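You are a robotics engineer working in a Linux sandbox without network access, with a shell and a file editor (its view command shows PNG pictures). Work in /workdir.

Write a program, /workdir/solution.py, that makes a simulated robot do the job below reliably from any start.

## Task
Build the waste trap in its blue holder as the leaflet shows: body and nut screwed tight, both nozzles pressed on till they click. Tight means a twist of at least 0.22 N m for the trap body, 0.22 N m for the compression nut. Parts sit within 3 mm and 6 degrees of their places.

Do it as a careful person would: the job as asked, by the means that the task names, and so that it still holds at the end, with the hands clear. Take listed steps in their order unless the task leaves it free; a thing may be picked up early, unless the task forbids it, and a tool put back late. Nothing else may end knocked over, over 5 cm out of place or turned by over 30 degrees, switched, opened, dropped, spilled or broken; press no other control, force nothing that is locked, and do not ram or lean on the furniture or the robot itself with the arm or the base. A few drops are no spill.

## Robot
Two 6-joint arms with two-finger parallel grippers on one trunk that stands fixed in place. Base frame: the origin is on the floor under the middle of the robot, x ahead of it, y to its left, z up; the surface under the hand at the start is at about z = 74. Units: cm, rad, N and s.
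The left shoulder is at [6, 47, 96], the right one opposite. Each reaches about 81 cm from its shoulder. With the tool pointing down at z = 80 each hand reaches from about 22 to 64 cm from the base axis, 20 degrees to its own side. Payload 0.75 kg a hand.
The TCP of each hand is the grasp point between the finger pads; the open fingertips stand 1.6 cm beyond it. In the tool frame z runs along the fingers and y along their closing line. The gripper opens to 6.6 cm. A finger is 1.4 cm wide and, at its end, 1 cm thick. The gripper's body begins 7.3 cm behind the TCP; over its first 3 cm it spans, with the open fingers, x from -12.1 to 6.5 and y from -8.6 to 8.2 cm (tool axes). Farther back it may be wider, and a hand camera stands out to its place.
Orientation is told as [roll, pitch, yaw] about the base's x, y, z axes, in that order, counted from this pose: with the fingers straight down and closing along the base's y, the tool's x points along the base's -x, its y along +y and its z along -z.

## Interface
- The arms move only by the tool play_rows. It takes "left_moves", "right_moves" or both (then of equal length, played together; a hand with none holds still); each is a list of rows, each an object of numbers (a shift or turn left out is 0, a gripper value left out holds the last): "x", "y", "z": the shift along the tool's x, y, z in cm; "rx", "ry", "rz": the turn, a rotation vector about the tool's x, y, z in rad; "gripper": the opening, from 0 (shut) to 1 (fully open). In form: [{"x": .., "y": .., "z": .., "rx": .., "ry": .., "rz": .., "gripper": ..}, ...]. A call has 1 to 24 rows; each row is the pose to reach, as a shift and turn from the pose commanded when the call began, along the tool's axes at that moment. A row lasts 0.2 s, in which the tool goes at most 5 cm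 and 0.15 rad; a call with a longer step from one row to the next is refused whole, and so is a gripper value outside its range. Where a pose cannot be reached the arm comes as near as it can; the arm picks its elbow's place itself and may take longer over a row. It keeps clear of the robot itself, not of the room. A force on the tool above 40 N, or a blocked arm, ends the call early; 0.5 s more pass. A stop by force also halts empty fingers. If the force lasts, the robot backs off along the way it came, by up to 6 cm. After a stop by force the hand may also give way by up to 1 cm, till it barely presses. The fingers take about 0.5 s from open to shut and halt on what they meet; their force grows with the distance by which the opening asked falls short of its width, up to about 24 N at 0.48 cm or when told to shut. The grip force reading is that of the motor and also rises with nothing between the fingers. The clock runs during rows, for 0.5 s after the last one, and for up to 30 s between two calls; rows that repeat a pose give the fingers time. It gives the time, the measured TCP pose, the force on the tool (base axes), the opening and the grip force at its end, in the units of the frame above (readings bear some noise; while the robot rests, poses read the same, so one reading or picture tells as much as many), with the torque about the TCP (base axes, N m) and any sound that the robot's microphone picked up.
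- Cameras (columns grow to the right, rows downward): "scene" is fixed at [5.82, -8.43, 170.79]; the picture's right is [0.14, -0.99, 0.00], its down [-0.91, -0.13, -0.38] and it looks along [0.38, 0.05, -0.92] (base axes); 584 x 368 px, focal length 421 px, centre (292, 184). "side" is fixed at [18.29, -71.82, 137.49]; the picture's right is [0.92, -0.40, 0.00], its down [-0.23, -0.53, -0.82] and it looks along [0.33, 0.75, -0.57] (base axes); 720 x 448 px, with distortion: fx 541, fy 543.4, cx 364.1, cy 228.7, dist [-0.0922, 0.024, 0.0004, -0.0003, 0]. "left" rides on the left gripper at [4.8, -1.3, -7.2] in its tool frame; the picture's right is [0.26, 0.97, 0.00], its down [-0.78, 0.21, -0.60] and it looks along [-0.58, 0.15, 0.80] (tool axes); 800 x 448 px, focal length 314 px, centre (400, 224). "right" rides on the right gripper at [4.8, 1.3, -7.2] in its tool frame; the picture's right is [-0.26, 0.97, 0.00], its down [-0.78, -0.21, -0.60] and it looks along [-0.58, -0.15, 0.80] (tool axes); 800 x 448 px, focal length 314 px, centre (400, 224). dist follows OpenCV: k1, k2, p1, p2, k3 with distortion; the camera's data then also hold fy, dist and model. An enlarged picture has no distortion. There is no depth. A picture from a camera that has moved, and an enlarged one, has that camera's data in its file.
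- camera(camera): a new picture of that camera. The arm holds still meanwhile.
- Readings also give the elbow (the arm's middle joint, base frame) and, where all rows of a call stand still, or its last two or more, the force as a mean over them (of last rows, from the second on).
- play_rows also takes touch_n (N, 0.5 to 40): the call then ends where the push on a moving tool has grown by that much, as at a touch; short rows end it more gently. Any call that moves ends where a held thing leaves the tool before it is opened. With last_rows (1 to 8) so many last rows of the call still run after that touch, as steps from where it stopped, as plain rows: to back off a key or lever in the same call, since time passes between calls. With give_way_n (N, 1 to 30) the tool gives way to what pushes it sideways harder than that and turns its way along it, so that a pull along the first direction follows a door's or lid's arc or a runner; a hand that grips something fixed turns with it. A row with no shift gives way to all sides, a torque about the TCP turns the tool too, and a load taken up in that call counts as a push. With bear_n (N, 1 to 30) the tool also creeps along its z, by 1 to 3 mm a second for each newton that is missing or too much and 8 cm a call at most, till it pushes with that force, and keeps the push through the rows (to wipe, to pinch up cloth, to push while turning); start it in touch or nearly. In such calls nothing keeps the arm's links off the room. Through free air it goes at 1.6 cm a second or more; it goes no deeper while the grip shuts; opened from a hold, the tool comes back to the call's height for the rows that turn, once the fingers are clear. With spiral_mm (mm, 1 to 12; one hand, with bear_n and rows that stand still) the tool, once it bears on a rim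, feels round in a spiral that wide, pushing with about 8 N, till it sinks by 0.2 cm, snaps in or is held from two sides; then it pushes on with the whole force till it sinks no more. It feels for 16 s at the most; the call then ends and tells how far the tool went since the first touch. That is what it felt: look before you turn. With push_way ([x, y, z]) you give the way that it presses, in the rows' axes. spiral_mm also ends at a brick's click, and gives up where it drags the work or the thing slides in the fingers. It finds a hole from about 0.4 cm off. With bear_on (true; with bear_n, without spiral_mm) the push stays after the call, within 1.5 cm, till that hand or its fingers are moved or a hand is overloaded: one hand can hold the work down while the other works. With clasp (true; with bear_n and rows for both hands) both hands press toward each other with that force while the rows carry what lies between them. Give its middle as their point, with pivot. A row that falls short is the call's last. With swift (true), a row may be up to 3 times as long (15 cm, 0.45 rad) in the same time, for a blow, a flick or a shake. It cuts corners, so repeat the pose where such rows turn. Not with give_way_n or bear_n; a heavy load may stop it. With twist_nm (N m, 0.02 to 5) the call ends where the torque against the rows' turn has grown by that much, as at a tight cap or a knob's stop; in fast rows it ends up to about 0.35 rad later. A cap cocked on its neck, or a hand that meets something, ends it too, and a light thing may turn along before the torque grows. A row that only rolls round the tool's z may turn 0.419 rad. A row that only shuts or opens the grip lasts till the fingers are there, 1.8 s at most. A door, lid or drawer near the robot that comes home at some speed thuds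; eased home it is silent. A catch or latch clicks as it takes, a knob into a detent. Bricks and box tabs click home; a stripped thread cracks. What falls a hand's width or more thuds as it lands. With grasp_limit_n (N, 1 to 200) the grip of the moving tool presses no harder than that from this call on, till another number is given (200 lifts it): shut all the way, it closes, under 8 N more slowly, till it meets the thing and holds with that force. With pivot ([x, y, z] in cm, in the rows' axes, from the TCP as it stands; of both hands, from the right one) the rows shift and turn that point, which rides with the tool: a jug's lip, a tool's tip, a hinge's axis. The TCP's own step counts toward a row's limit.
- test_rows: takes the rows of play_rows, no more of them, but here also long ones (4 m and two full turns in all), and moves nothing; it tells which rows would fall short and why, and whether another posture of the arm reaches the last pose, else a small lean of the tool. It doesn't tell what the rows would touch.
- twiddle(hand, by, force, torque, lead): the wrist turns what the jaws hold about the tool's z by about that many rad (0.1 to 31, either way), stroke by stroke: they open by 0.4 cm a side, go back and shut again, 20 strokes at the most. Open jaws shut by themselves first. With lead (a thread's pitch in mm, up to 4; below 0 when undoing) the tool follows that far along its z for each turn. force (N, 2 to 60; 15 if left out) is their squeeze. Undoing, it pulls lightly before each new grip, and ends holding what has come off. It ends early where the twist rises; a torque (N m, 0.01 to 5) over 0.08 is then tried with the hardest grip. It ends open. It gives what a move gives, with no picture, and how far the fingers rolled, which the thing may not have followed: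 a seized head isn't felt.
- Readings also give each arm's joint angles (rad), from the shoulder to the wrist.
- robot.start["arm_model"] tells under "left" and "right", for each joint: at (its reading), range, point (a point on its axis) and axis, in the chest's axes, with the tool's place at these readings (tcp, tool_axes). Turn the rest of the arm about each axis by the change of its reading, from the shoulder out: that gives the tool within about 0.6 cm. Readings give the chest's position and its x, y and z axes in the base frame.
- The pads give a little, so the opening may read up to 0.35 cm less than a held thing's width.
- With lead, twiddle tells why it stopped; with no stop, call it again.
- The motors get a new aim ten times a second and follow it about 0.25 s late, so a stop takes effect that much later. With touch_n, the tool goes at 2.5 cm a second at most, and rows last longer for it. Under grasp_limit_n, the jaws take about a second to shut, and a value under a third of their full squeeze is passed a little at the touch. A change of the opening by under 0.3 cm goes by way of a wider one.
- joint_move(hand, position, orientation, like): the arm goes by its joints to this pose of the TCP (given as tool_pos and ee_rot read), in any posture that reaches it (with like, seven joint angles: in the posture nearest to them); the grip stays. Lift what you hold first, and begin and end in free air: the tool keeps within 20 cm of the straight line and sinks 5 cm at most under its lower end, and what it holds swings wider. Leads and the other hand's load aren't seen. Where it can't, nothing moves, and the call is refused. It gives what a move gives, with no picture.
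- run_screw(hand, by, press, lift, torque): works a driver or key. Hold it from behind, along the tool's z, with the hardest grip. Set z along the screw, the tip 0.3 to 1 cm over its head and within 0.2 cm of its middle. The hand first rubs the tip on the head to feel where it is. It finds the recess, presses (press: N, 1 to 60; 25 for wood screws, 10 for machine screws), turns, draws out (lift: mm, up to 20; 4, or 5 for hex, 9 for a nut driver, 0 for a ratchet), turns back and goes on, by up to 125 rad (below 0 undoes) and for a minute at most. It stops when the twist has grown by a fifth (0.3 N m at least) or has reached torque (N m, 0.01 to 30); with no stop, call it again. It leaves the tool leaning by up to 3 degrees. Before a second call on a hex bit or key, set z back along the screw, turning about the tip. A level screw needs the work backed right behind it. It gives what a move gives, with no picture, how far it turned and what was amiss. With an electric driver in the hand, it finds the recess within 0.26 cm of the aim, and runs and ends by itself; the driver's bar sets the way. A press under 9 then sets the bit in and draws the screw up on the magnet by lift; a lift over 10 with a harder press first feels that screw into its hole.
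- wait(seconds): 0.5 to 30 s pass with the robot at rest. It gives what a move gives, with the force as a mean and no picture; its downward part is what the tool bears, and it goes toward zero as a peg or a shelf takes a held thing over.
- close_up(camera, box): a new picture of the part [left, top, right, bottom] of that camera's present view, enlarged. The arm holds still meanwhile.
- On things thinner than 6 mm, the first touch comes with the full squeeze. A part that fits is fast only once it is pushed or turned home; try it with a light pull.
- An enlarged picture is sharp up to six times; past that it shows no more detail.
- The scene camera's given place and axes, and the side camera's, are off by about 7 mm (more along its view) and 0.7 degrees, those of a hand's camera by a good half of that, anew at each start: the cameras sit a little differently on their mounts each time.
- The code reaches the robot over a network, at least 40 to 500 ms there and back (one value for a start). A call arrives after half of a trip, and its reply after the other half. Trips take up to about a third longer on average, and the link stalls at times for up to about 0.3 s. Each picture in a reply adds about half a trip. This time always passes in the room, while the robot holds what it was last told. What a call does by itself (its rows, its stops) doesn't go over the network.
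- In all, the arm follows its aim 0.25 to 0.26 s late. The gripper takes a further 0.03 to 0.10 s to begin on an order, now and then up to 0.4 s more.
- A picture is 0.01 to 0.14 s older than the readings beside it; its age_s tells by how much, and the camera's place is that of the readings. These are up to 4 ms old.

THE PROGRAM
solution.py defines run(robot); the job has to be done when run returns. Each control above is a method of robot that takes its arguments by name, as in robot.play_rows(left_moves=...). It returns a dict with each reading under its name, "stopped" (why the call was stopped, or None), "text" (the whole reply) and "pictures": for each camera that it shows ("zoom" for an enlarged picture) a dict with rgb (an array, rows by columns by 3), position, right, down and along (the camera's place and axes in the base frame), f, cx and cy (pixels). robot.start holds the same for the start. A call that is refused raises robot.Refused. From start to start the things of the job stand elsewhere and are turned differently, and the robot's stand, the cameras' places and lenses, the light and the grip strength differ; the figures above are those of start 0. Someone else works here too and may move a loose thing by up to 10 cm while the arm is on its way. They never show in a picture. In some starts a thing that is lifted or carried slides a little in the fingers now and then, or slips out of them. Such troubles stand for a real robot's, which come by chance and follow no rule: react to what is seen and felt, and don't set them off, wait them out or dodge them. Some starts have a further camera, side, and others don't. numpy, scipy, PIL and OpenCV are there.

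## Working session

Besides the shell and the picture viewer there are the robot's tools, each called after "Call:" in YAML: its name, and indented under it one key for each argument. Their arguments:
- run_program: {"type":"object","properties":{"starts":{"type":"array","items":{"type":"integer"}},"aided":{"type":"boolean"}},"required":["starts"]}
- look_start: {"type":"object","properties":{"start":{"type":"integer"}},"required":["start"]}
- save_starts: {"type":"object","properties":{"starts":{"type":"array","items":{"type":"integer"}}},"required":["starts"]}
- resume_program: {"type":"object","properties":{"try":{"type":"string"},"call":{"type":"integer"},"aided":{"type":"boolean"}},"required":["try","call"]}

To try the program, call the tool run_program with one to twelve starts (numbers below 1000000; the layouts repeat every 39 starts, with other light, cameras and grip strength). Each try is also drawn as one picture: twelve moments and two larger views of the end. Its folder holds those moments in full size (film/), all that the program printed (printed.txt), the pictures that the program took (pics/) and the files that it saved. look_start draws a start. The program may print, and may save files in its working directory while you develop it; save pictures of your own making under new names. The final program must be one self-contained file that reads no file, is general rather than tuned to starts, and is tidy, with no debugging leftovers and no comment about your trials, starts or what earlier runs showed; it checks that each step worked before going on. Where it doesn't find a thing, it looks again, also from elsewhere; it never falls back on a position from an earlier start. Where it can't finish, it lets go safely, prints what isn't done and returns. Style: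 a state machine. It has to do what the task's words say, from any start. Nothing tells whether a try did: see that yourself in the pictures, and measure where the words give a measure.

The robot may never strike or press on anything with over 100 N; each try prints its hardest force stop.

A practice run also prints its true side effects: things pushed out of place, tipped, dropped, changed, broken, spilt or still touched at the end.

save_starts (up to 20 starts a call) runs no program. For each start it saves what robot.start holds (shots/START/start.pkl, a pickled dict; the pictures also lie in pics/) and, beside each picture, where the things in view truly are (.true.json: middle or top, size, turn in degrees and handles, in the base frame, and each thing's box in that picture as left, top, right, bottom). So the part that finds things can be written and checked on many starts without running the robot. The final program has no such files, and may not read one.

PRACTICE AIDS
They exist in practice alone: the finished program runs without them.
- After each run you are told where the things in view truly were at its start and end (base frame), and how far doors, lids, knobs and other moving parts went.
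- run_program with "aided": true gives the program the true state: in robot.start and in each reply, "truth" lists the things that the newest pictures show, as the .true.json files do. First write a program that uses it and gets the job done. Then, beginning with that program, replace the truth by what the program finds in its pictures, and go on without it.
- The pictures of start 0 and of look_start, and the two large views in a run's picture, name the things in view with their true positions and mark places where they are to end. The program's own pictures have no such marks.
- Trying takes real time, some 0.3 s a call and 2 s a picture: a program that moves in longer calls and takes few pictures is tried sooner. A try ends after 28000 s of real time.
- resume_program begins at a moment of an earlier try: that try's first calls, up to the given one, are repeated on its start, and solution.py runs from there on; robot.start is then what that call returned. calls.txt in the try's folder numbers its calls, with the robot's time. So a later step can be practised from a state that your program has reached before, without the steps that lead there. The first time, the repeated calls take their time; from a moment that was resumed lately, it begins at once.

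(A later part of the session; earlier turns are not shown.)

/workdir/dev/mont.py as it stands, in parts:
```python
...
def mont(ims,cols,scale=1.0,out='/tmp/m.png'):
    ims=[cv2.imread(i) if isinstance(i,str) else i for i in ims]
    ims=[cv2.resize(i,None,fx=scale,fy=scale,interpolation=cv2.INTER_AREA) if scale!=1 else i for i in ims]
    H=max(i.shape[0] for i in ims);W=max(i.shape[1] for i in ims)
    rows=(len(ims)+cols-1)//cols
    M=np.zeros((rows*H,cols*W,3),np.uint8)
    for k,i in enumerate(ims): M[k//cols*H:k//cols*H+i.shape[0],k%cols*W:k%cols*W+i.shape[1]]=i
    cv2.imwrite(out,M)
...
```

Call:
run_program:
  starts: [0,1,6,9,12,14,15,19,20,21,22,23]
  aided: true

```text
start 0: the program ran to its end; ended at 12 s after 12 calls; force stops 0; side effects: none; picture: runs/008_start0/film.png
truly, at the start (base frame, cm): trap bottom middle [49.5, -4.0, 76.8], turned -172.0 degrees; crumb catcher middle [35.6, 22.6, 76.5], turned 2.0 degrees; large seal middle [58.5, 11.0, 75.8], turned -90.0 degrees; cone washer middle [62.0, 19.9, 74.4], turned 166.0 degrees; inlet pipe middle [49.1, -19.0, 75.9], turned 82.0 degrees; check valve middle [50.7, -10.4, 75.4], turned 53.0 degrees; check valve middle [38.7, -14.2, 74.8], turned -107.0 degrees; inlet washer middle [43.8, -27.9, 74.6], turned -88.0 degrees; trap body middle [38.4, 12.8, 77.9], turned 165.0 degrees; compression nut middle [33.2, 2.5, 75.1], turned -124.0 degrees; hose nozzle middle [47.5, 5.7, 76.2], turned 93.0 degrees; hose nozzle middle [36.1, -16.6, 76.2], turned 133.0 degrees; cloth rail middle [39.9, -42.7, 74.7], turned -90.0 degrees; white jet middle [33.7, 29.4, 74.6], turned -90.0 degrees; parts board middle [58.5, -4.0, 75.5], turned -90.0 degrees; hub nut middle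 [40.0, 30.0, 74.9], turned -90.0 degrees
truly, at the end (base frame, cm): trap bottom middle [49.5, -4.0, 76.8], turned -172.0 degrees; crumb catcher middle [35.6, 22.6, 76.5], turned 2.0 degrees; large seal middle [58.5, 11.0, 75.8], turned -90.0 degrees; cone washer middle [62.0, 19.9, 74.4], turned 166.0 degrees; inlet pipe middle [49.1, -19.0, 75.9], turned 82.0 degrees; check valve middle [50.7, -10.4, 75.4], turned 53.0 degrees; check valve middle [38.7, -14.2, 74.8], turned -107.0 degrees; inlet washer middle [43.8, -27.9, 74.6], turned -88.0 degrees; trap body middle [38.4, 12.8, 77.9], turned 165.0 degrees; compression nut middle [33.2, 2.5, 75.1], turned -124.0 degrees; hose nozzle middle [47.5, 5.7, 76.2], turned 93.0 degrees; hose nozzle middle [36.1, -16.6, 76.2], turned 133.0 degrees; orange jet middle [33.7, 43.5, 74.8], turned -90.0 degrees; orange jet middle [33.7, 38.8, 74.8], turned -90.0 degrees; white jet middle [33.7, 34.1, 74.6], turned -90.0 degrees; drain valve middle [40.0, 42.0, 75.1], turned -90.0 degrees

start 1: the program ran to its end; ended at 12 s after 13 calls; force stops 0; side effects: none; picture: runs/008_start1/film.png
truly, at the start (base frame, cm): trap bottom middle [33.1, 22.4, 76.8], turned 54.0 degrees; crumb catcher middle [35.5, 13.6, 76.5], turned 151.0 degrees; large seal middle [53.8, 20.0, 75.8], turned -92.0 degrees; cone washer middle [57.6, 7.1, 75.1], turned -74.0 degrees; inlet pipe middle [56.3, -8.3, 80.5], turned 102.0 degrees; check valve middle [62.0, -19.5, 75.4], turned -99.0 degrees; check valve middle [45.0, -9.6, 75.4], turned -78.0 degrees; inlet washer middle [42.4, 14.9, 74.6], turned -69.0 degrees; trap body middle [28.6, 4.0, 77.9], turned 42.0 degrees; compression nut middle [36.7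, -17.3, 75.1], turned 74.0 degrees; hose nozzle middle [55.1, -20.7, 76.2], turned 85.0 degrees; hose nozzle middle [32.2, -24.6, 76.2], turned -152.0 degrees; hub nut middle [35.0, 35.0, 74.9], turned -90.0 degrees; bearing washer middle [43.0, 35.8, 75.7], turned -90.0 degrees; white jet middle [28.7, 34.4, 74.6], turned -90.0 degrees; pump cover middle [35.0, 41.3, 74.8], turned -90.0 degrees
truly, at the end (base frame, cm): trap bottom middle [33.1, 22.4, 76.8], turned 54.0 degrees; crumb catcher middle [35.5, 13.6, 76.5], turned 151.0 degrees; large seal middle [53.8, 20.0, 75.8], turned -92.0 degrees; cone washer middle [57.6, 7.1, 75.1], turned -74.0 degrees; inlet pipe middle [56.3, -8.3, 80.5], turned 102.0 degrees; check valve middle [62.0, -19.5, 75.4], turned -99.0 degrees; check valve middle [45.0, -9.6, 75.4], turned -78.0 degrees; inlet washer middle [42.4, 14.9, 74.6], turned -69.0 degrees; trap body middle [28.6, 4.0, 77.9], turned 42.0 degrees; compression nut middle [36.7, -17.3, 75.1], turned 74.0 degrees; hose nozzle middle [55.1, -20.7, 76.2], turned 85.0 degrees; hose nozzle middle [32.2, -24.6, 76.2], turned -152.0 degrees; orange jet middle [28.7, 43.8, 74.8], turned -90.0 degrees; orange jet middle [28.7, 48.5, 74.8], turned -90.0 degrees; cloth rail middle [34.9, -37.7, 74.7], turned -90.0 degrees; white jet middle [28.7, 39.1, 74.6], turned -90.0 degrees

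start 6: the program ran to its end; ended at 11 s after 16 calls; force stops 0; side effects: none; picture: runs/008_start6/film.png
truly, at the start (base frame, cm): trap bottom middle [33.0, -7.6, 76.8], turned -95.0 degrees; crumb catcher middle [55.5, 31.4, 76.5], turned 87.0 degrees; large seal middle [59.2, 23.3, 75.8], turned -93.0 degrees; cone washer middle [63.3, 15.9, 75.0], turned -104.0 degrees; inlet pipe middle [60.6, -1.9, 80.5], turned -146.0 degrees; check valve middle [39.1, -6.1, 75.4], turned -152.0 degrees; check valve middle [56.5, -16.2, 75.4], turned -9.0 degrees; inlet washer middle [45.7, 18.4, 74.6], turned -102.0 degrees; trap body middle [35.9, 19.9, 77.9], turned 22.0 degrees; compression nut middle [47.8, -9.2, 75.1], turned -149.0 degrees; hose nozzle middle [40.5, -17.0, 76.2], turned -161.0 degrees; hose nozzle middle [31.5, 7.3, 76.2], turned 176.0 degrees; white jet middle [33.7, 39.4, 74.6], turned -90.0 degrees; hub nut middle [40.0, 40.0, 74.9], turned -90.0 degrees; parts board middle [58.5, 8.3, 75.5], turned -93.0 degrees; bearing washer middle [48.0, 40.8, 75.7], turned -90.0 degrees
truly, at the end (base frame, cm): trap bottom middle [33.0, -7.6, 76.8], turned -95.0 degrees; crumb catcher middle [55.5, 31.4, 76.5], turned 87.0 degrees; large seal middle [59.2, 23.3, 75.8], turned -93.0 degrees; cone washer middle [63.3, 15.9, 75.0], turned -104.0 degrees; inlet pipe middle [60.6, -1.9, 80.5], turned -146.0 degrees; check valve middle [39.1, -6.1, 75.4], turned -152.0 degrees; check valve middle [56.5, -16.2, 75.4], turned -9.0 degrees; inlet washer middle [45.7, 18.4, 74.6], turned -102.0 degrees; trap body middle [35.9, 19.9, 77.9], turned 22.0 degrees; compression nut middle [47.8, -9.2, 75.1], turned -149.0 degrees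; hose nozzle middle [40.5, -17.0, 76.2], turned -161.0 degrees; hose nozzle middle [31.5, 7.3, 76.2], turned 176.0 degrees; white jet middle [33.7, 44.1, 74.6], turned -90.0 degrees; orange jet middle [33.7, 48.8, 74.8], turned -90.0 degrees; white jet middle [33.7, 39.4, 74.6], turned -90.0 degrees; cloth rail middle [39.9, -32.7, 74.7], turned -90.0 degrees

start 9: the program ran to its end; ended at 16 s after 13 calls; force stops 0; side effects: none; picture: runs/008_start9/film.png
truly, at the start (base frame, cm): trap bottom middle [36.2, 21.3, 76.8], turned -161.0 degrees; crumb catcher middle [49.0, 34.2, 76.5], turned 162.0 degrees; large seal middle [56.7, 21.6, 75.8], turned -87.0 degrees; cone washer middle [42.5, -6.2, 74.4], turned 16.0 degrees; inlet pipe middle [55.1, -11.0, 80.5], turned -161.0 degrees; check valve middle [33.3, -11.9, 75.4], turned 131.0 degrees; check valve middle [38.5, -13.4, 75.4], turned -99.0 degrees; inlet washer middle [52.9, 4.3, 75.0], turned -33.0 degrees; trap body middle [45.8, 23.9, 77.9], turned -72.0 degrees; compression nut middle [32.3, 9.3, 75.1], turned 178.0 degrees; hose nozzle middle [65.4, 15.3, 76.2], turned -171.0 degrees; hose nozzle middle [33.9, -3.8, 76.2], turned 112.0 degrees; white jet middle [33.7, 39.4, 74.6], turned -90.0 degrees; hub nut middle [40.0, 40.0, 74.9], turned -90.0 degrees; parts board middle [57.4, 6.7, 75.5], turned -87.0 degrees; bearing washer middle [48.0, 40.8, 75.7], turned -90.0 degrees
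truly, at the end (base frame, cm): trap bottom middle [36.2, 21.3, 76.8], turned -161.0 degrees; crumb catcher middle [49.0, 34.2, 76.5], turned 162.0 degrees; large seal middle [56.7, 21.6, 75.8], turned -87.0 degrees; cone washer middle [42.5, -6.2, 74.4], turned 16.0 degrees; inlet pipe middle [55.1, -11.0, 80.5], turned -161.0 degrees; check valve middle [33.3, -11.9, 75.4], turned 131.0 degrees; check valve middle [38.5, -13.4, 75.4], turned -99.0 degrees; inlet washer middle [52.9, 4.3, 75.0], turned -33.0 degrees; trap body middle [45.8, 23.9, 77.9], turned -72.0 degrees; compression nut middle [32.3, 9.3, 75.1], turned 178.0 degrees; hose nozzle middle [65.4, 15.3, 76.2], turned -171.0 degrees; hose nozzle middle [33.9, -3.8, 76.2], turned 112.0 degrees; white jet middle [33.7, 44.1, 74.6], turned -90.0 degrees; orange jet middle [33.7, 48.8, 74.8], turned -90.0 degrees; cloth rail middle [39.9, -32.7, 74.7], turned -90.0 degrees; white jet middle [33.7, 39.4, 74.6], turned -90.0 degrees

start 12: the program ran to its end; ended at 17 s after 12 calls; force stops 0; side effects: none; picture: runs/008_start12/film.png
truly, at the start (base frame, cm): trap bottom middle [41.5, 20.8, 76.8], turned -30.0 degrees; crumb catcher middle [35.5, 31.0, 76.5], turned 42.0 degrees; large seal middle [60.3, 23.4, 75.8], turned -91.0 degrees; cone washer middle [64.6, 9.4, 75.0], turned -117.0 degrees; inlet pipe middle [60.7, -15.2, 79.7], turned -5.0 degrees; check valve middle [30.7, 4.2, 75.4], turned -130.0 degrees; check valve middle [47.3, -10.2, 75.4], turned 144.0 degrees; inlet washer middle [63.2, -4.9, 75.4], turned 168.0 degrees; trap body middle [51.3, 13.4, 77.9], turned -88.0 degrees; compression nut middle [33.0, -5.3, 75.1], turned -108.0 degrees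; hose nozzle middle [51.9, 1.7, 76.2], turned -43.0 degrees; hose nozzle middle [33.3, -12.4, 76.2], turned -155.0 degrees; white jet middle [33.7, 39.4, 74.6], turned -90.0 degrees; hub nut middle [40.0, 40.0, 74.9], turned -90.0 degrees; bearing washer middle [48.0, 40.8, 75.7], turned -90.0 degrees; white jet middle [33.7, 44.1, 74.6], turned -90.0 degrees
truly, at the end (base frame, cm): trap bottom middle [41.5, 20.8, 76.8], turned -30.0 degrees; crumb catcher middle [35.5, 31.0, 76.5], turned 42.0 degrees; large seal middle [60.3, 23.4, 75.8], turned -91.0 degrees; cone washer middle [64.6, 9.4, 75.0], turned -117.0 degrees; inlet pipe middle [60.7, -15.2, 79.7], turned -5.0 degrees; check valve middle [30.7, 4.2, 75.4], turned -130.0 degrees; check valve middle [47.3, -10.2, 75.4], turned 144.0 degrees; inlet washer middle [63.2, -4.9, 75.4], turned 168.0 degrees; trap body middle [51.3, 13.4, 77.9], turned -88.0 degrees; compression nut middle [33.0, -5.3, 75.1], turned -108.0 degrees; hose nozzle middle [51.9, 1.7, 76.2], turned -43.0 degrees; hose nozzle middle [33.3, -12.4, 76.2], turned -155.0 degrees; white jet middle [33.7, 44.1, 74.6], turned -90.0 degrees; orange jet middle [33.7, 48.8, 74.8], turned -90.0 degrees; cloth rail middle [39.9, -32.7, 74.7], turned -90.0 degrees; white jet middle [33.7, 39.4, 74.6], turned -90.0 degrees

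start 14: the program ran to its end; ended at 13 s after 11 calls; force stops 0; side effects: none; picture: runs/008_start14/film.png
truly, at the start (base frame, cm): trap bottom middle [51.1, -5.0, 76.8], turned -46.0 degrees; crumb catcher middle [61.5, 42.4, 76.5], turned 79.0 degrees; large seal middle [63.3, 23.7, 75.8], turned -90.0 degrees; cone washer middle [65.6, -11.0, 75.0], turned 36.0 degrees; inlet pipe middle [57.1, 3.5, 79.7], turned 6.0 degrees; check valve middle [36.6, 17.0, 75.4], turned 41.0 degrees; check valve middle [37.7, 13.2, 75.4], turned 122.0 degrees; inlet washer middle [41.9, 28.2, 74.6], turned -160.0 degrees; trap body middle [52.4, 35.9, 77.9], turned 104.0 degrees; compression nut middle [40.4, -11.9, 75.1], turned -79.0 degrees; hose nozzle middle [55.3, -15.7, 76.2], turned 14.0 degrees; hose nozzle middle [37.0, 3.1, 76.2], turned 145.0 degrees; cloth rail middle [44.9, -27.7, 74.7], turned -90.0 degrees; parts board middle [63.3, 8.7, 75.5], turned -90.0 degrees; caddy frame middle [60.5, -31.0, 77.0], turned -93.0 degrees; white jet middle [38.7, 44.4, 74.6], turned -90.0 degrees
truly, at the end (base frame, cm): trap bottom middle [51.1, -5.0, 76.8], turned -46.0 degrees; crumb catcher middle [61.5, 42.4, 76.5], turned 79.0 degrees; large seal middle [63.3, 23.7, 75.8], turned -90.0 degrees; cone washer middle [65.6, -11.0, 75.0], turned 36.0 degrees; inlet pipe middle [57.1, 3.5, 79.7], turned 6.0 degrees; check valve middle [36.6, 17.0, 75.4], turned 41.0 degrees; check valve middle [37.7, 13.2, 75.4], turned 122.0 degrees; inlet washer middle [41.9, 28.2, 74.6], turned -160.0 degrees; trap body middle [52.4, 35.9, 77.9], turned 104.0 degrees; compression nut middle [40.4, -11.9, 75.1], turned -79.0 degrees; hose nozzle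 middle [55.3, -15.7, 76.2], turned 14.0 degrees; hose nozzle middle [37.0, 3.1, 76.2], turned 145.0 degrees; cloth rail middle [44.9, -27.7, 74.7], turned -90.0 degrees; white jet middle [38.7, 44.4, 74.6], turned -90.0 degrees; white jet middle [38.7, 49.1, 74.6], turned -90.0 degrees; orange jet middle [38.7, 53.8, 74.8], turned -90.0 degrees

start 15: the program ran to its end; ended at 11 s after 14 calls; force stops 0; side effects: none; picture: runs/008_start15/film.png
truly, at the start (base frame, cm): trap bottom middle [30.9, 14.1, 76.8], turned 128.0 degrees; crumb catcher middle [27.4, -2.4, 76.5], turned -18.0 degrees; large seal middle [53.5, 16.0, 75.8], turned -90.0 degrees; cone washer middle [52.7, 27.9, 74.4], turned 125.0 degrees; inlet pipe middle [42.0, -14.7, 75.9], turned -72.0 degrees; check valve middle [57.3, -20.7, 75.4], turned 59.0 degrees; check valve middle [46.0, -17.6, 75.4], turned -162.0 degrees; inlet washer middle [44.9, 5.7, 74.6], turned 59.0 degrees; trap body middle [42.1, 18.9, 77.9], turned -79.0 degrees; compression nut middle [28.7, -12.1, 75.1], turned -96.0 degrees; hose nozzle middle [34.2, -11.9, 76.2], turned -107.0 degrees; hose nozzle middle [45.6, -22.6, 76.2], turned 134.0 degrees; cloth rail middle [34.9, -37.7, 74.7], turned -90.0 degrees; parts board middle [53.5, 1.0, 75.5], turned -90.0 degrees; hub nut middle [35.0, 35.0, 74.9], turned -90.0 degrees; white jet middle [28.7, 34.4, 74.6], turned -90.0 degrees
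truly, at the end (base frame, cm): trap bottom middle [30.9, 14.1, 76.8], turned 128.0 degrees; crumb catcher middle [27.4, -2.4, 76.5], turned -18.0 degrees; large seal middle [53.5, 16.0, 75.8], turned -90.0 degrees; cone washer middle [52.7, 27.9, 74.4], turned 125.0 degrees; inlet pipe middle [42.0, -14.7, 75.9], turned -72.0 degrees; check valve middle [57.3, -20.7, 75.4], turned 59.0 degrees; check valve middle [46.0, -17.6, 75.4], turned -162.0 degrees; inlet washer middle [44.9, 5.7, 74.6], turned 59.0 degrees; trap body middle [42.1, 18.9, 77.9], turned -79.0 degrees; compression nut middle [28.7, -12.1, 75.1], turned -96.0 degrees; hose nozzle middle [34.2, -11.9, 76.2], turned -107.0 degrees; hose nozzle middle [45.6, -22.6, 76.2], turned 134.0 degrees; orange jet middle [28.7, 43.8, 74.8], turned -90.0 degrees; orange jet middle [28.7, 48.5, 74.8], turned -90.0 degrees; white jet middle [28.7, 39.1, 74.6], turned -90.0 degrees; cloth rail middle [34.9, -37.7, 74.7], turned -90.0 degrees

start 19: the program ran to its end; ended at 13 s after 17 calls; force stops 0; side effects: none; picture: runs/008_start19/film.png
truly, at the start (base frame, cm): trap bottom middle [33.3, 7.0, 76.8], turned -96.0 degrees; crumb catcher middle [34.3, 16.9, 76.5], turned -114.0 degrees; large seal middle [61.7, 12.1, 75.8], turned -89.0 degrees; cone washer middle [37.2, -14.1, 74.4], turned 104.0 degrees; inlet pipe middle [49.1, -18.3, 79.7], turned -178.0 degrees; check valve middle [40.5, 15.2, 75.4], turned 28.0 degrees; check valve middle [31.9, -8.8, 75.4], turned -96.0 degrees; inlet washer middle [47.8, -5.1, 74.8], turned 146.0 degrees; trap body middle [49.4, 14.4, 77.9], turned -97.0 degrees; compression nut middle [33.9, -22.9, 75.1], turned 18.0 degrees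; hose nozzle middle [50.1, 2.2, 76.2], turned -56.0 degrees; hose nozzle middle [51.1, -26.1, 76.2], turned -90.0 degrees; cloth rail middle [39.9, -37.7, 74.7], turned -90.0 degrees; caddy frame middle [55.5, -41.0, 77.0], turned -93.0 degrees; white jet middle [33.7, 34.4, 74.6], turned -90.0 degrees; drip dish middle [38.5, -60.5, 75.8], turned -90.0 degrees
truly, at the end (base frame, cm): trap bottom middle [33.3, 7.0, 76.8], turned -96.0 degrees; crumb catcher middle [34.3, 16.9, 76.5], turned -114.0 degrees; large seal middle [61.7, 12.1, 75.8], turned -89.0 degrees; cone washer middle [37.2, -14.1, 74.4], turned 104.0 degrees; inlet pipe middle [49.1, -18.3, 79.7], turned -178.0 degrees; check valve middle [40.5, 15.2, 75.4], turned 28.0 degrees; check valve middle [31.9, -8.8, 75.4], turned -96.0 degrees; inlet washer middle [47.8, -5.1, 74.8], turned 146.0 degrees; trap body middle [49.4, 14.4, 77.9], turned -97.0 degrees; compression nut middle [33.9, -22.9, 75.1], turned 18.0 degrees; hose nozzle middle [50.1, 2.2, 76.2], turned -56.0 degrees; hose nozzle middle [51.1, -26.1, 76.2], turned -90.0 degrees; orange jet middle [33.7, 43.8, 74.8], turned -90.0 degrees; orange jet middle [33.7, 48.5, 74.8], turned -90.0 degrees; white jet middle [33.7, 39.1, 74.6], turned -90.0 degrees; white jet middle [33.7, 34.4, 74.6], turned -90.0 degrees

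start 20: the program ran to its end; ended at 11 s after 12 calls; force stops 0; side effects: none; picture: runs/008_start20/film.png
truly, at the start (base frame, cm): trap bottom middle [44.6, -16.9, 76.8], turned -159.0 degrees; crumb catcher middle [33.4, 17.3, 76.5], turned 118.0 degrees; large seal middle [53.5, 6.1, 75.8], turned -90.0 degrees; cone washer middle [60.6, -5.2, 74.4], turned -179.0 degrees; inlet pipe middle [58.7, -33.5, 75.9], turned 19.0 degrees; check valve middle [42.2, -32.5, 75.4], turned 1.0 degrees; check valve middle [29.8, -7.4, 75.4], turned 175.0 degrees; inlet washer middle [50.9, -2.2, 75.4], turned 52.0 degrees; trap body middle [33.4, 1.4, 77.9], turned 114.0 degrees; compression nut middle [35.4, -20.3, 75.1], turned -95.0 degrees; hose nozzle middle [34.9, -31.7, 76.2], turned -98.0 degrees; hose nozzle middle [27.4, -23.2, 76.2], turned -54.0 degrees; hub nut middle [35.0, 25.0, 74.9], turned -90.0 degrees; white jet middle [28.7, 24.4, 74.6], turned -90.0 degrees; bearing washer middle [43.0, 25.8, 75.7], turned -90.0 degrees; cloth rail middle [34.9, -47.7, 74.7], turned -90.0 degrees
truly, at the end (base frame, cm): trap bottom middle [44.6, -16.9, 76.8], turned -159.0 degrees; crumb catcher middle [33.4, 17.3, 76.5], turned 118.0 degrees; large seal middle [53.5, 6.1, 75.8], turned -90.0 degrees; cone washer middle [60.6, -5.2, 74.4], turned -179.0 degrees; inlet pipe middle [58.7, -33.5, 75.9], turned 19.0 degrees; check valve middle [42.2, -32.5, 75.4], turned 1.0 degrees; check valve middle [29.8, -7.4, 75.4], turned 175.0 degrees; inlet washer middle [50.9, -2.2, 75.4], turned 52.0 degrees; trap body middle [33.4, 1.4, 77.9], turned 114.0 degrees; compression nut middle [35.4, -20.3, 75.1], turned -95.0 degrees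; hose nozzle middle [34.9, -31.7, 76.2], turned -98.0 degrees; hose nozzle middle [27.4, -23.2, 76.2], turned -54.0 degrees; orange jet middle [28.7, 38.5, 74.8], turned -90.0 degrees; orange jet middle [28.7, 33.8, 74.8], turned -90.0 degrees; drain valve middle [35.0, 37.0, 75.1], turned -90.0 degrees; white jet middle [28.7, 29.1, 74.6], turned -90.0 degrees

start 21: the program ran to its end; ended at 11 s after 12 calls; force stops 0; side effects: none; picture: runs/008_start21/film.png
truly, at the start (base frame, cm): trap bottom middle [32.4, 3.4, 76.8], turned -13.0 degrees; crumb catcher middle [48.1, 9.1, 76.5], turned -108.0 degrees; large seal middle [58.5, 11.0, 75.8], turned -90.0 degrees; cone washer middle [33.1, 11.9, 74.4], turned -113.0 degrees; inlet pipe middle [51.7, -4.4, 79.7], turned -95.0 degrees; check valve middle [67.4, -18.5, 75.4], turned -13.0 degrees; check valve middle [31.9, -11.6, 75.4], turned -167.0 degrees; inlet washer middle [63.1, -4.5, 75.0], turned -174.0 degrees; trap body middle [46.4, 21.6, 77.9], turned 79.0 degrees; compression nut middle [37.6, -19.7, 75.1], turned 5.0 degrees; hose nozzle middle [45.3, -22.8, 76.2], turned -61.0 degrees; hose nozzle middle [66.0, -24.8, 76.2], turned 39.0 degrees; white jet middle [33.7, 29.4, 74.6], turned -90.0 degrees; hub nut middle [40.0, 30.0, 74.9], turned -90.0 degrees; bearing washer middle [48.0, 30.8, 75.7], turned -90.0 degrees; parts board middle [58.5, -4.0, 75.5], turned -90.0 degrees
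truly, at the end (base frame, cm): trap bottom middle [32.4, 3.4, 76.8], turned -13.0 degrees; crumb catcher middle [48.1, 9.1, 76.5], turned -108.0 degrees; large seal middle [58.5, 11.0, 75.8], turned -90.0 degrees; cone washer middle [33.1, 11.9, 74.4], turned -113.0 degrees; inlet pipe middle [51.7, -4.4, 79.7], turned -95.0 degrees; check valve middle [67.4, -18.5, 75.4], turned -13.0 degrees; check valve middle [31.9, -11.6, 75.4], turned -167.0 degrees; inlet washer middle [63.1, -4.5, 75.0], turned -174.0 degrees; trap body middle [46.4, 21.6, 77.9], turned 79.0 degrees; compression nut middle [37.6, -19.7, 75.1], turned 5.0 degrees; hose nozzle middle [45.3, -22.8, 76.2], turned -61.0 degrees; hose nozzle middle [66.0, -24.8, 76.2], turned 39.0 degrees; orange jet middle [33.7, 43.5, 74.8], turned -90.0 degrees; orange jet middle [33.7, 38.8, 74.8], turned -90.0 degrees; white jet middle [33.7, 34.1, 74.6], turned -90.0 degrees; drain valve middle [40.0, 42.0, 75.1], turned -90.0 degrees

start 22: the program ran to its end; ended at 11 s after 12 calls; force stops 0; side effects: none; picture: runs/008_start22/film.png
truly, at the start (base frame, cm): trap bottom middle [28.8, 6.6, 76.8], turned -74.0 degrees; crumb catcher middle [43.7, 20.6, 76.5], turned -111.0 degrees; large seal middle [53.5, 26.0, 75.8], turned -90.0 degrees; cone washer middle [59.0, 6.9, 74.6], turned -54.0 degrees; inlet pipe middle [33.9, -5.0, 79.7], turned 95.0 degrees; check valve middle [47.0, 10.2, 75.4], turned 64.0 degrees; check valve middle [27.8, -0.8, 75.4], turned -10.0 degrees; inlet washer middle [46.4, -2.0, 74.6], turned 63.0 degrees; trap body middle [38.5, 34.4, 77.9], turned 89.0 degrees; compression nut middle [50.8, -13.0, 75.1], turned -108.0 degrees; hose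 nozzle middle [27.2, 25.2, 76.2], turned 73.0 degrees; hose nozzle middle [26.4, -13.3, 76.2], turned 167.0 degrees; cloth rail middle [34.9, -27.7, 74.7], turned -90.0 degrees; parts board middle [53.5, 11.0, 75.5], turned -90.0 degrees; caddy frame middle [50.5, -31.0, 77.0], turned -93.0 degrees; white jet middle [28.7, 44.4, 74.6], turned -90.0 degrees
truly, at the end (base frame, cm): trap bottom middle [28.8, 6.6, 76.8], turned -74.0 degrees; crumb catcher middle [43.7, 20.6, 76.5], turned -111.0 degrees; large seal middle [53.5, 26.0, 75.8], turned -90.0 degrees; cone washer middle [59.0, 6.9, 74.6], turned -54.0 degrees; inlet pipe middle [33.9, -5.0, 79.7], turned 95.0 degrees; check valve middle [47.0, 10.2, 75.4], turned 64.0 degrees; check valve middle [27.8, -0.8, 75.4], turned -10.0 degrees; inlet washer middle [46.4, -2.0, 74.6], turned 63.0 degrees; trap body middle [38.5, 34.4, 77.9], turned 89.0 degrees; compression nut middle [50.8, -13.0, 75.1], turned -108.0 degrees; hose nozzle middle [27.2, 25.2, 76.2], turned 73.0 degrees; hose nozzle middle [26.4, -13.3, 76.2], turned 167.0 degrees; cloth rail middle [34.9, -27.7, 74.7], turned -90.0 degrees; white jet middle [28.7, 44.4, 74.6], turned -90.0 degrees; white jet middle [28.7, 49.1, 74.6], turned -90.0 degrees; orange jet middle [28.7, 53.8, 74.8], turned -90.0 degrees

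start 23: the program ran to its end; ended at 13 s after 13 calls; force stops 0; side effects: none; picture: runs/008_start23/film.png
truly, at the start (base frame, cm): trap bottom middle [57.1, 36.9, 76.8], turned -67.0 degrees; crumb catcher middle [28.6, 22.6, 76.5], turned 35.0 degrees; large seal middle [53.6, 26.2, 75.8], turned -90.0 degrees; cone washer middle [44.0, 6.6, 74.4], turned 173.0 degrees; inlet pipe middle [61.7, -3.2, 78.6], turned 80.0 degrees; check valve middle [26.1, 16.0, 75.4], turned -100.0 degrees; check valve middle [45.8, 0.4, 75.4], turned -44.0 degrees; inlet washer middle [47.4, 17.4, 74.6], turned 164.0 degrees; trap body middle [42.0, 30.7, 77.9], turned -162.0 degrees; compression nut middle [34.9, -4.4, 75.1], turned -148.0 degrees; hose nozzle middle [27.2, 10.3, 76.2], turned 12.0 degrees; hose nozzle middle [53.0, -16.5, 76.2], turned 174.0 degrees; bearing washer middle [43.0, 45.8, 75.7], turned -90.0 degrees; hub nut middle [35.0, 45.0, 74.9], turned -90.0 degrees; parts board middle [53.6, 11.2, 75.5], turned -90.0 degrees; white jet middle [28.7, 44.4, 74.6], turned -90.0 degrees
truly, at the end (base frame, cm): trap bottom middle [57.1, 36.9, 76.8], turned -67.0 degrees; crumb catcher middle [28.6, 22.6, 76.5], turned 35.0 degrees; large seal middle [53.6, 26.2, 75.8], turned -90.0 degrees; cone washer middle [44.0, 6.6, 74.4], turned 173.0 degrees; inlet pipe middle [61.7, -3.2, 78.6], turned 80.0 degrees; check valve middle [26.1, 16.0, 75.4], turned -100.0 degrees; check valve middle [45.8, 0.4, 75.4], turned -44.0 degrees; inlet washer middle [47.4, 17.4, 74.6], turned 164.0 degrees; trap body middle [42.0, 30.7, 77.9], turned -162.0 degrees; compression nut middle [34.9, -4.4, 75.1], turned -148.0 degrees; hose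 nozzle middle [27.2, 10.3, 76.2], turned 12.0 degrees; hose nozzle middle [53.0, -16.5, 76.2], turned 174.0 degrees; cloth rail middle [34.9, -27.7, 74.7], turned -90.0 degrees; white jet middle [28.7, 44.4, 74.6], turned -90.0 degrees; white jet middle [28.7, 49.1, 74.6], turned -90.0 degrees; orange jet middle [28.7, 53.8, 74.8], turned -90.0 degrees
```

```bash
ls /workdir/runs
```

```text
001_start0
003_start8
004_start8
005_start8
007_start8
008_start0
008_start1
008_start12
008_start14
008_start15
008_start19
008_start20
008_start21
008_start22
008_start23
008_start6
008_start9
```

```bash
cd /workdir/dev; cat > data.py <<'E'
import pickle,glob,numpy as np,cv2
def load(s):
    d=sorted(glob.glob(f'/workdir/runs/00[89]_start{s}')+glob.glob(f'/workdir/runs/010_start{s}'))[0]
    L=pickle.load(open(d+'/log.pkl','rb'))
    pic=lambda e:list(e['reply']['pictures'].values())[0]
    L['scene']=[pic(e) for e in L['log'] if e['tag']=='scene'][0]
    L['tiles']=[pic(e) for e in L['log'] if e['tag']=='tile']
    L['look']={e['args']['camera']:(pic(e),e['state']) for e in L['log'] if e['tag']=='lookout'}
    return L
def mosaic(whole,tiles,zoom=3):
    rgb=cv2.resize(whole['rgb'],None,fx=zoom,fy=zoom,interpolation=cv2.INTER_CUBIC)
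    out=dict(whole,rgb=rgb,f=whole['f']*zoom,cx=whole['cx']*zoom,cy=whole['cy']*zoom)
    for t in tiles:
        k=out['f']/t['f']
        M=np.array([[k,0,out['cx']-.5-k*(t['cx']-.5)],[0,k,out['cy']-.5-k*(t['cy']-.5)]])
        cv2.warpAffine(t['rgb'],M,rgb.shape[1::-1],rgb,cv2.INTER_LINEAR,cv2.BORDER_TRANSPARENT)
    return out
E
python - <<'E'
from data import *; from mont import mont
ims=[]
for s in (14,23,21):
    L=load(s); m=mosaic(L['scene'],L['tiles']); print(s,len(L['tiles']),L['tiles'][0]['f']/L['scene']['f'],L['tiles'][0]['rgb'].shape,{k:np.round(v,2) for k,v in L['tiles'][0].items() if k!='rgb'})
    ims.append(cv2.resize(m['rgb'][:,:,::-1],(800,504),interpolation=cv2.INTER_AREA)); ims.append(L['look']['left' if s!=23 else 'right'][0]['rgb'][::-1,::-1,::-1])
mont(ims,2,.9)
E
```

```text
14 3 2.999239543726236 (368, 584, 3) {'position': array([ 45.89,  18.58, 178.31]), 'right': array([-1.  ,  0.01,  0.  ]), 'down': array([ 0.01,  0.99, -0.1 ]), 'along': array([-0.  , -0.1 , -0.99]), 'f': np.float64(1183.2), 'cx': np.float64(272.7), 'cy': np.float64(531.5), 'age_s': np.float64(0.1)}
23 5 2.99942627653471 (368, 584, 3) {'position': array([ 67.02,   8.02, 168.35]), 'right': array([0.3 , 0.95, 0.  ]), 'down': array([ 0.91, -0.28, -0.3 ]), 'along': array([-0.29,  0.09, -0.95]), 'f': np.float64(1045.6), 'cx': np.float64(641.3), 'cy': np.float64(244.7), 'age_s': np.float64(0.02)}
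21 4 2.999604352126607 (368, 584, 3) {'position': array([ 13.4 ,  -5.53, 211.47]), 'right': array([ 0.13, -0.99,  0.  ]), 'down': array([-0.97, -0.13, -0.21]), 'along': array([ 0.2 ,  0.03, -0.98]), 'f': np.float64(1516.3), 'cx': np.float64(570.2), 'cy': np.float64(349.6), 'age_s': np.float64(0.09)}
```

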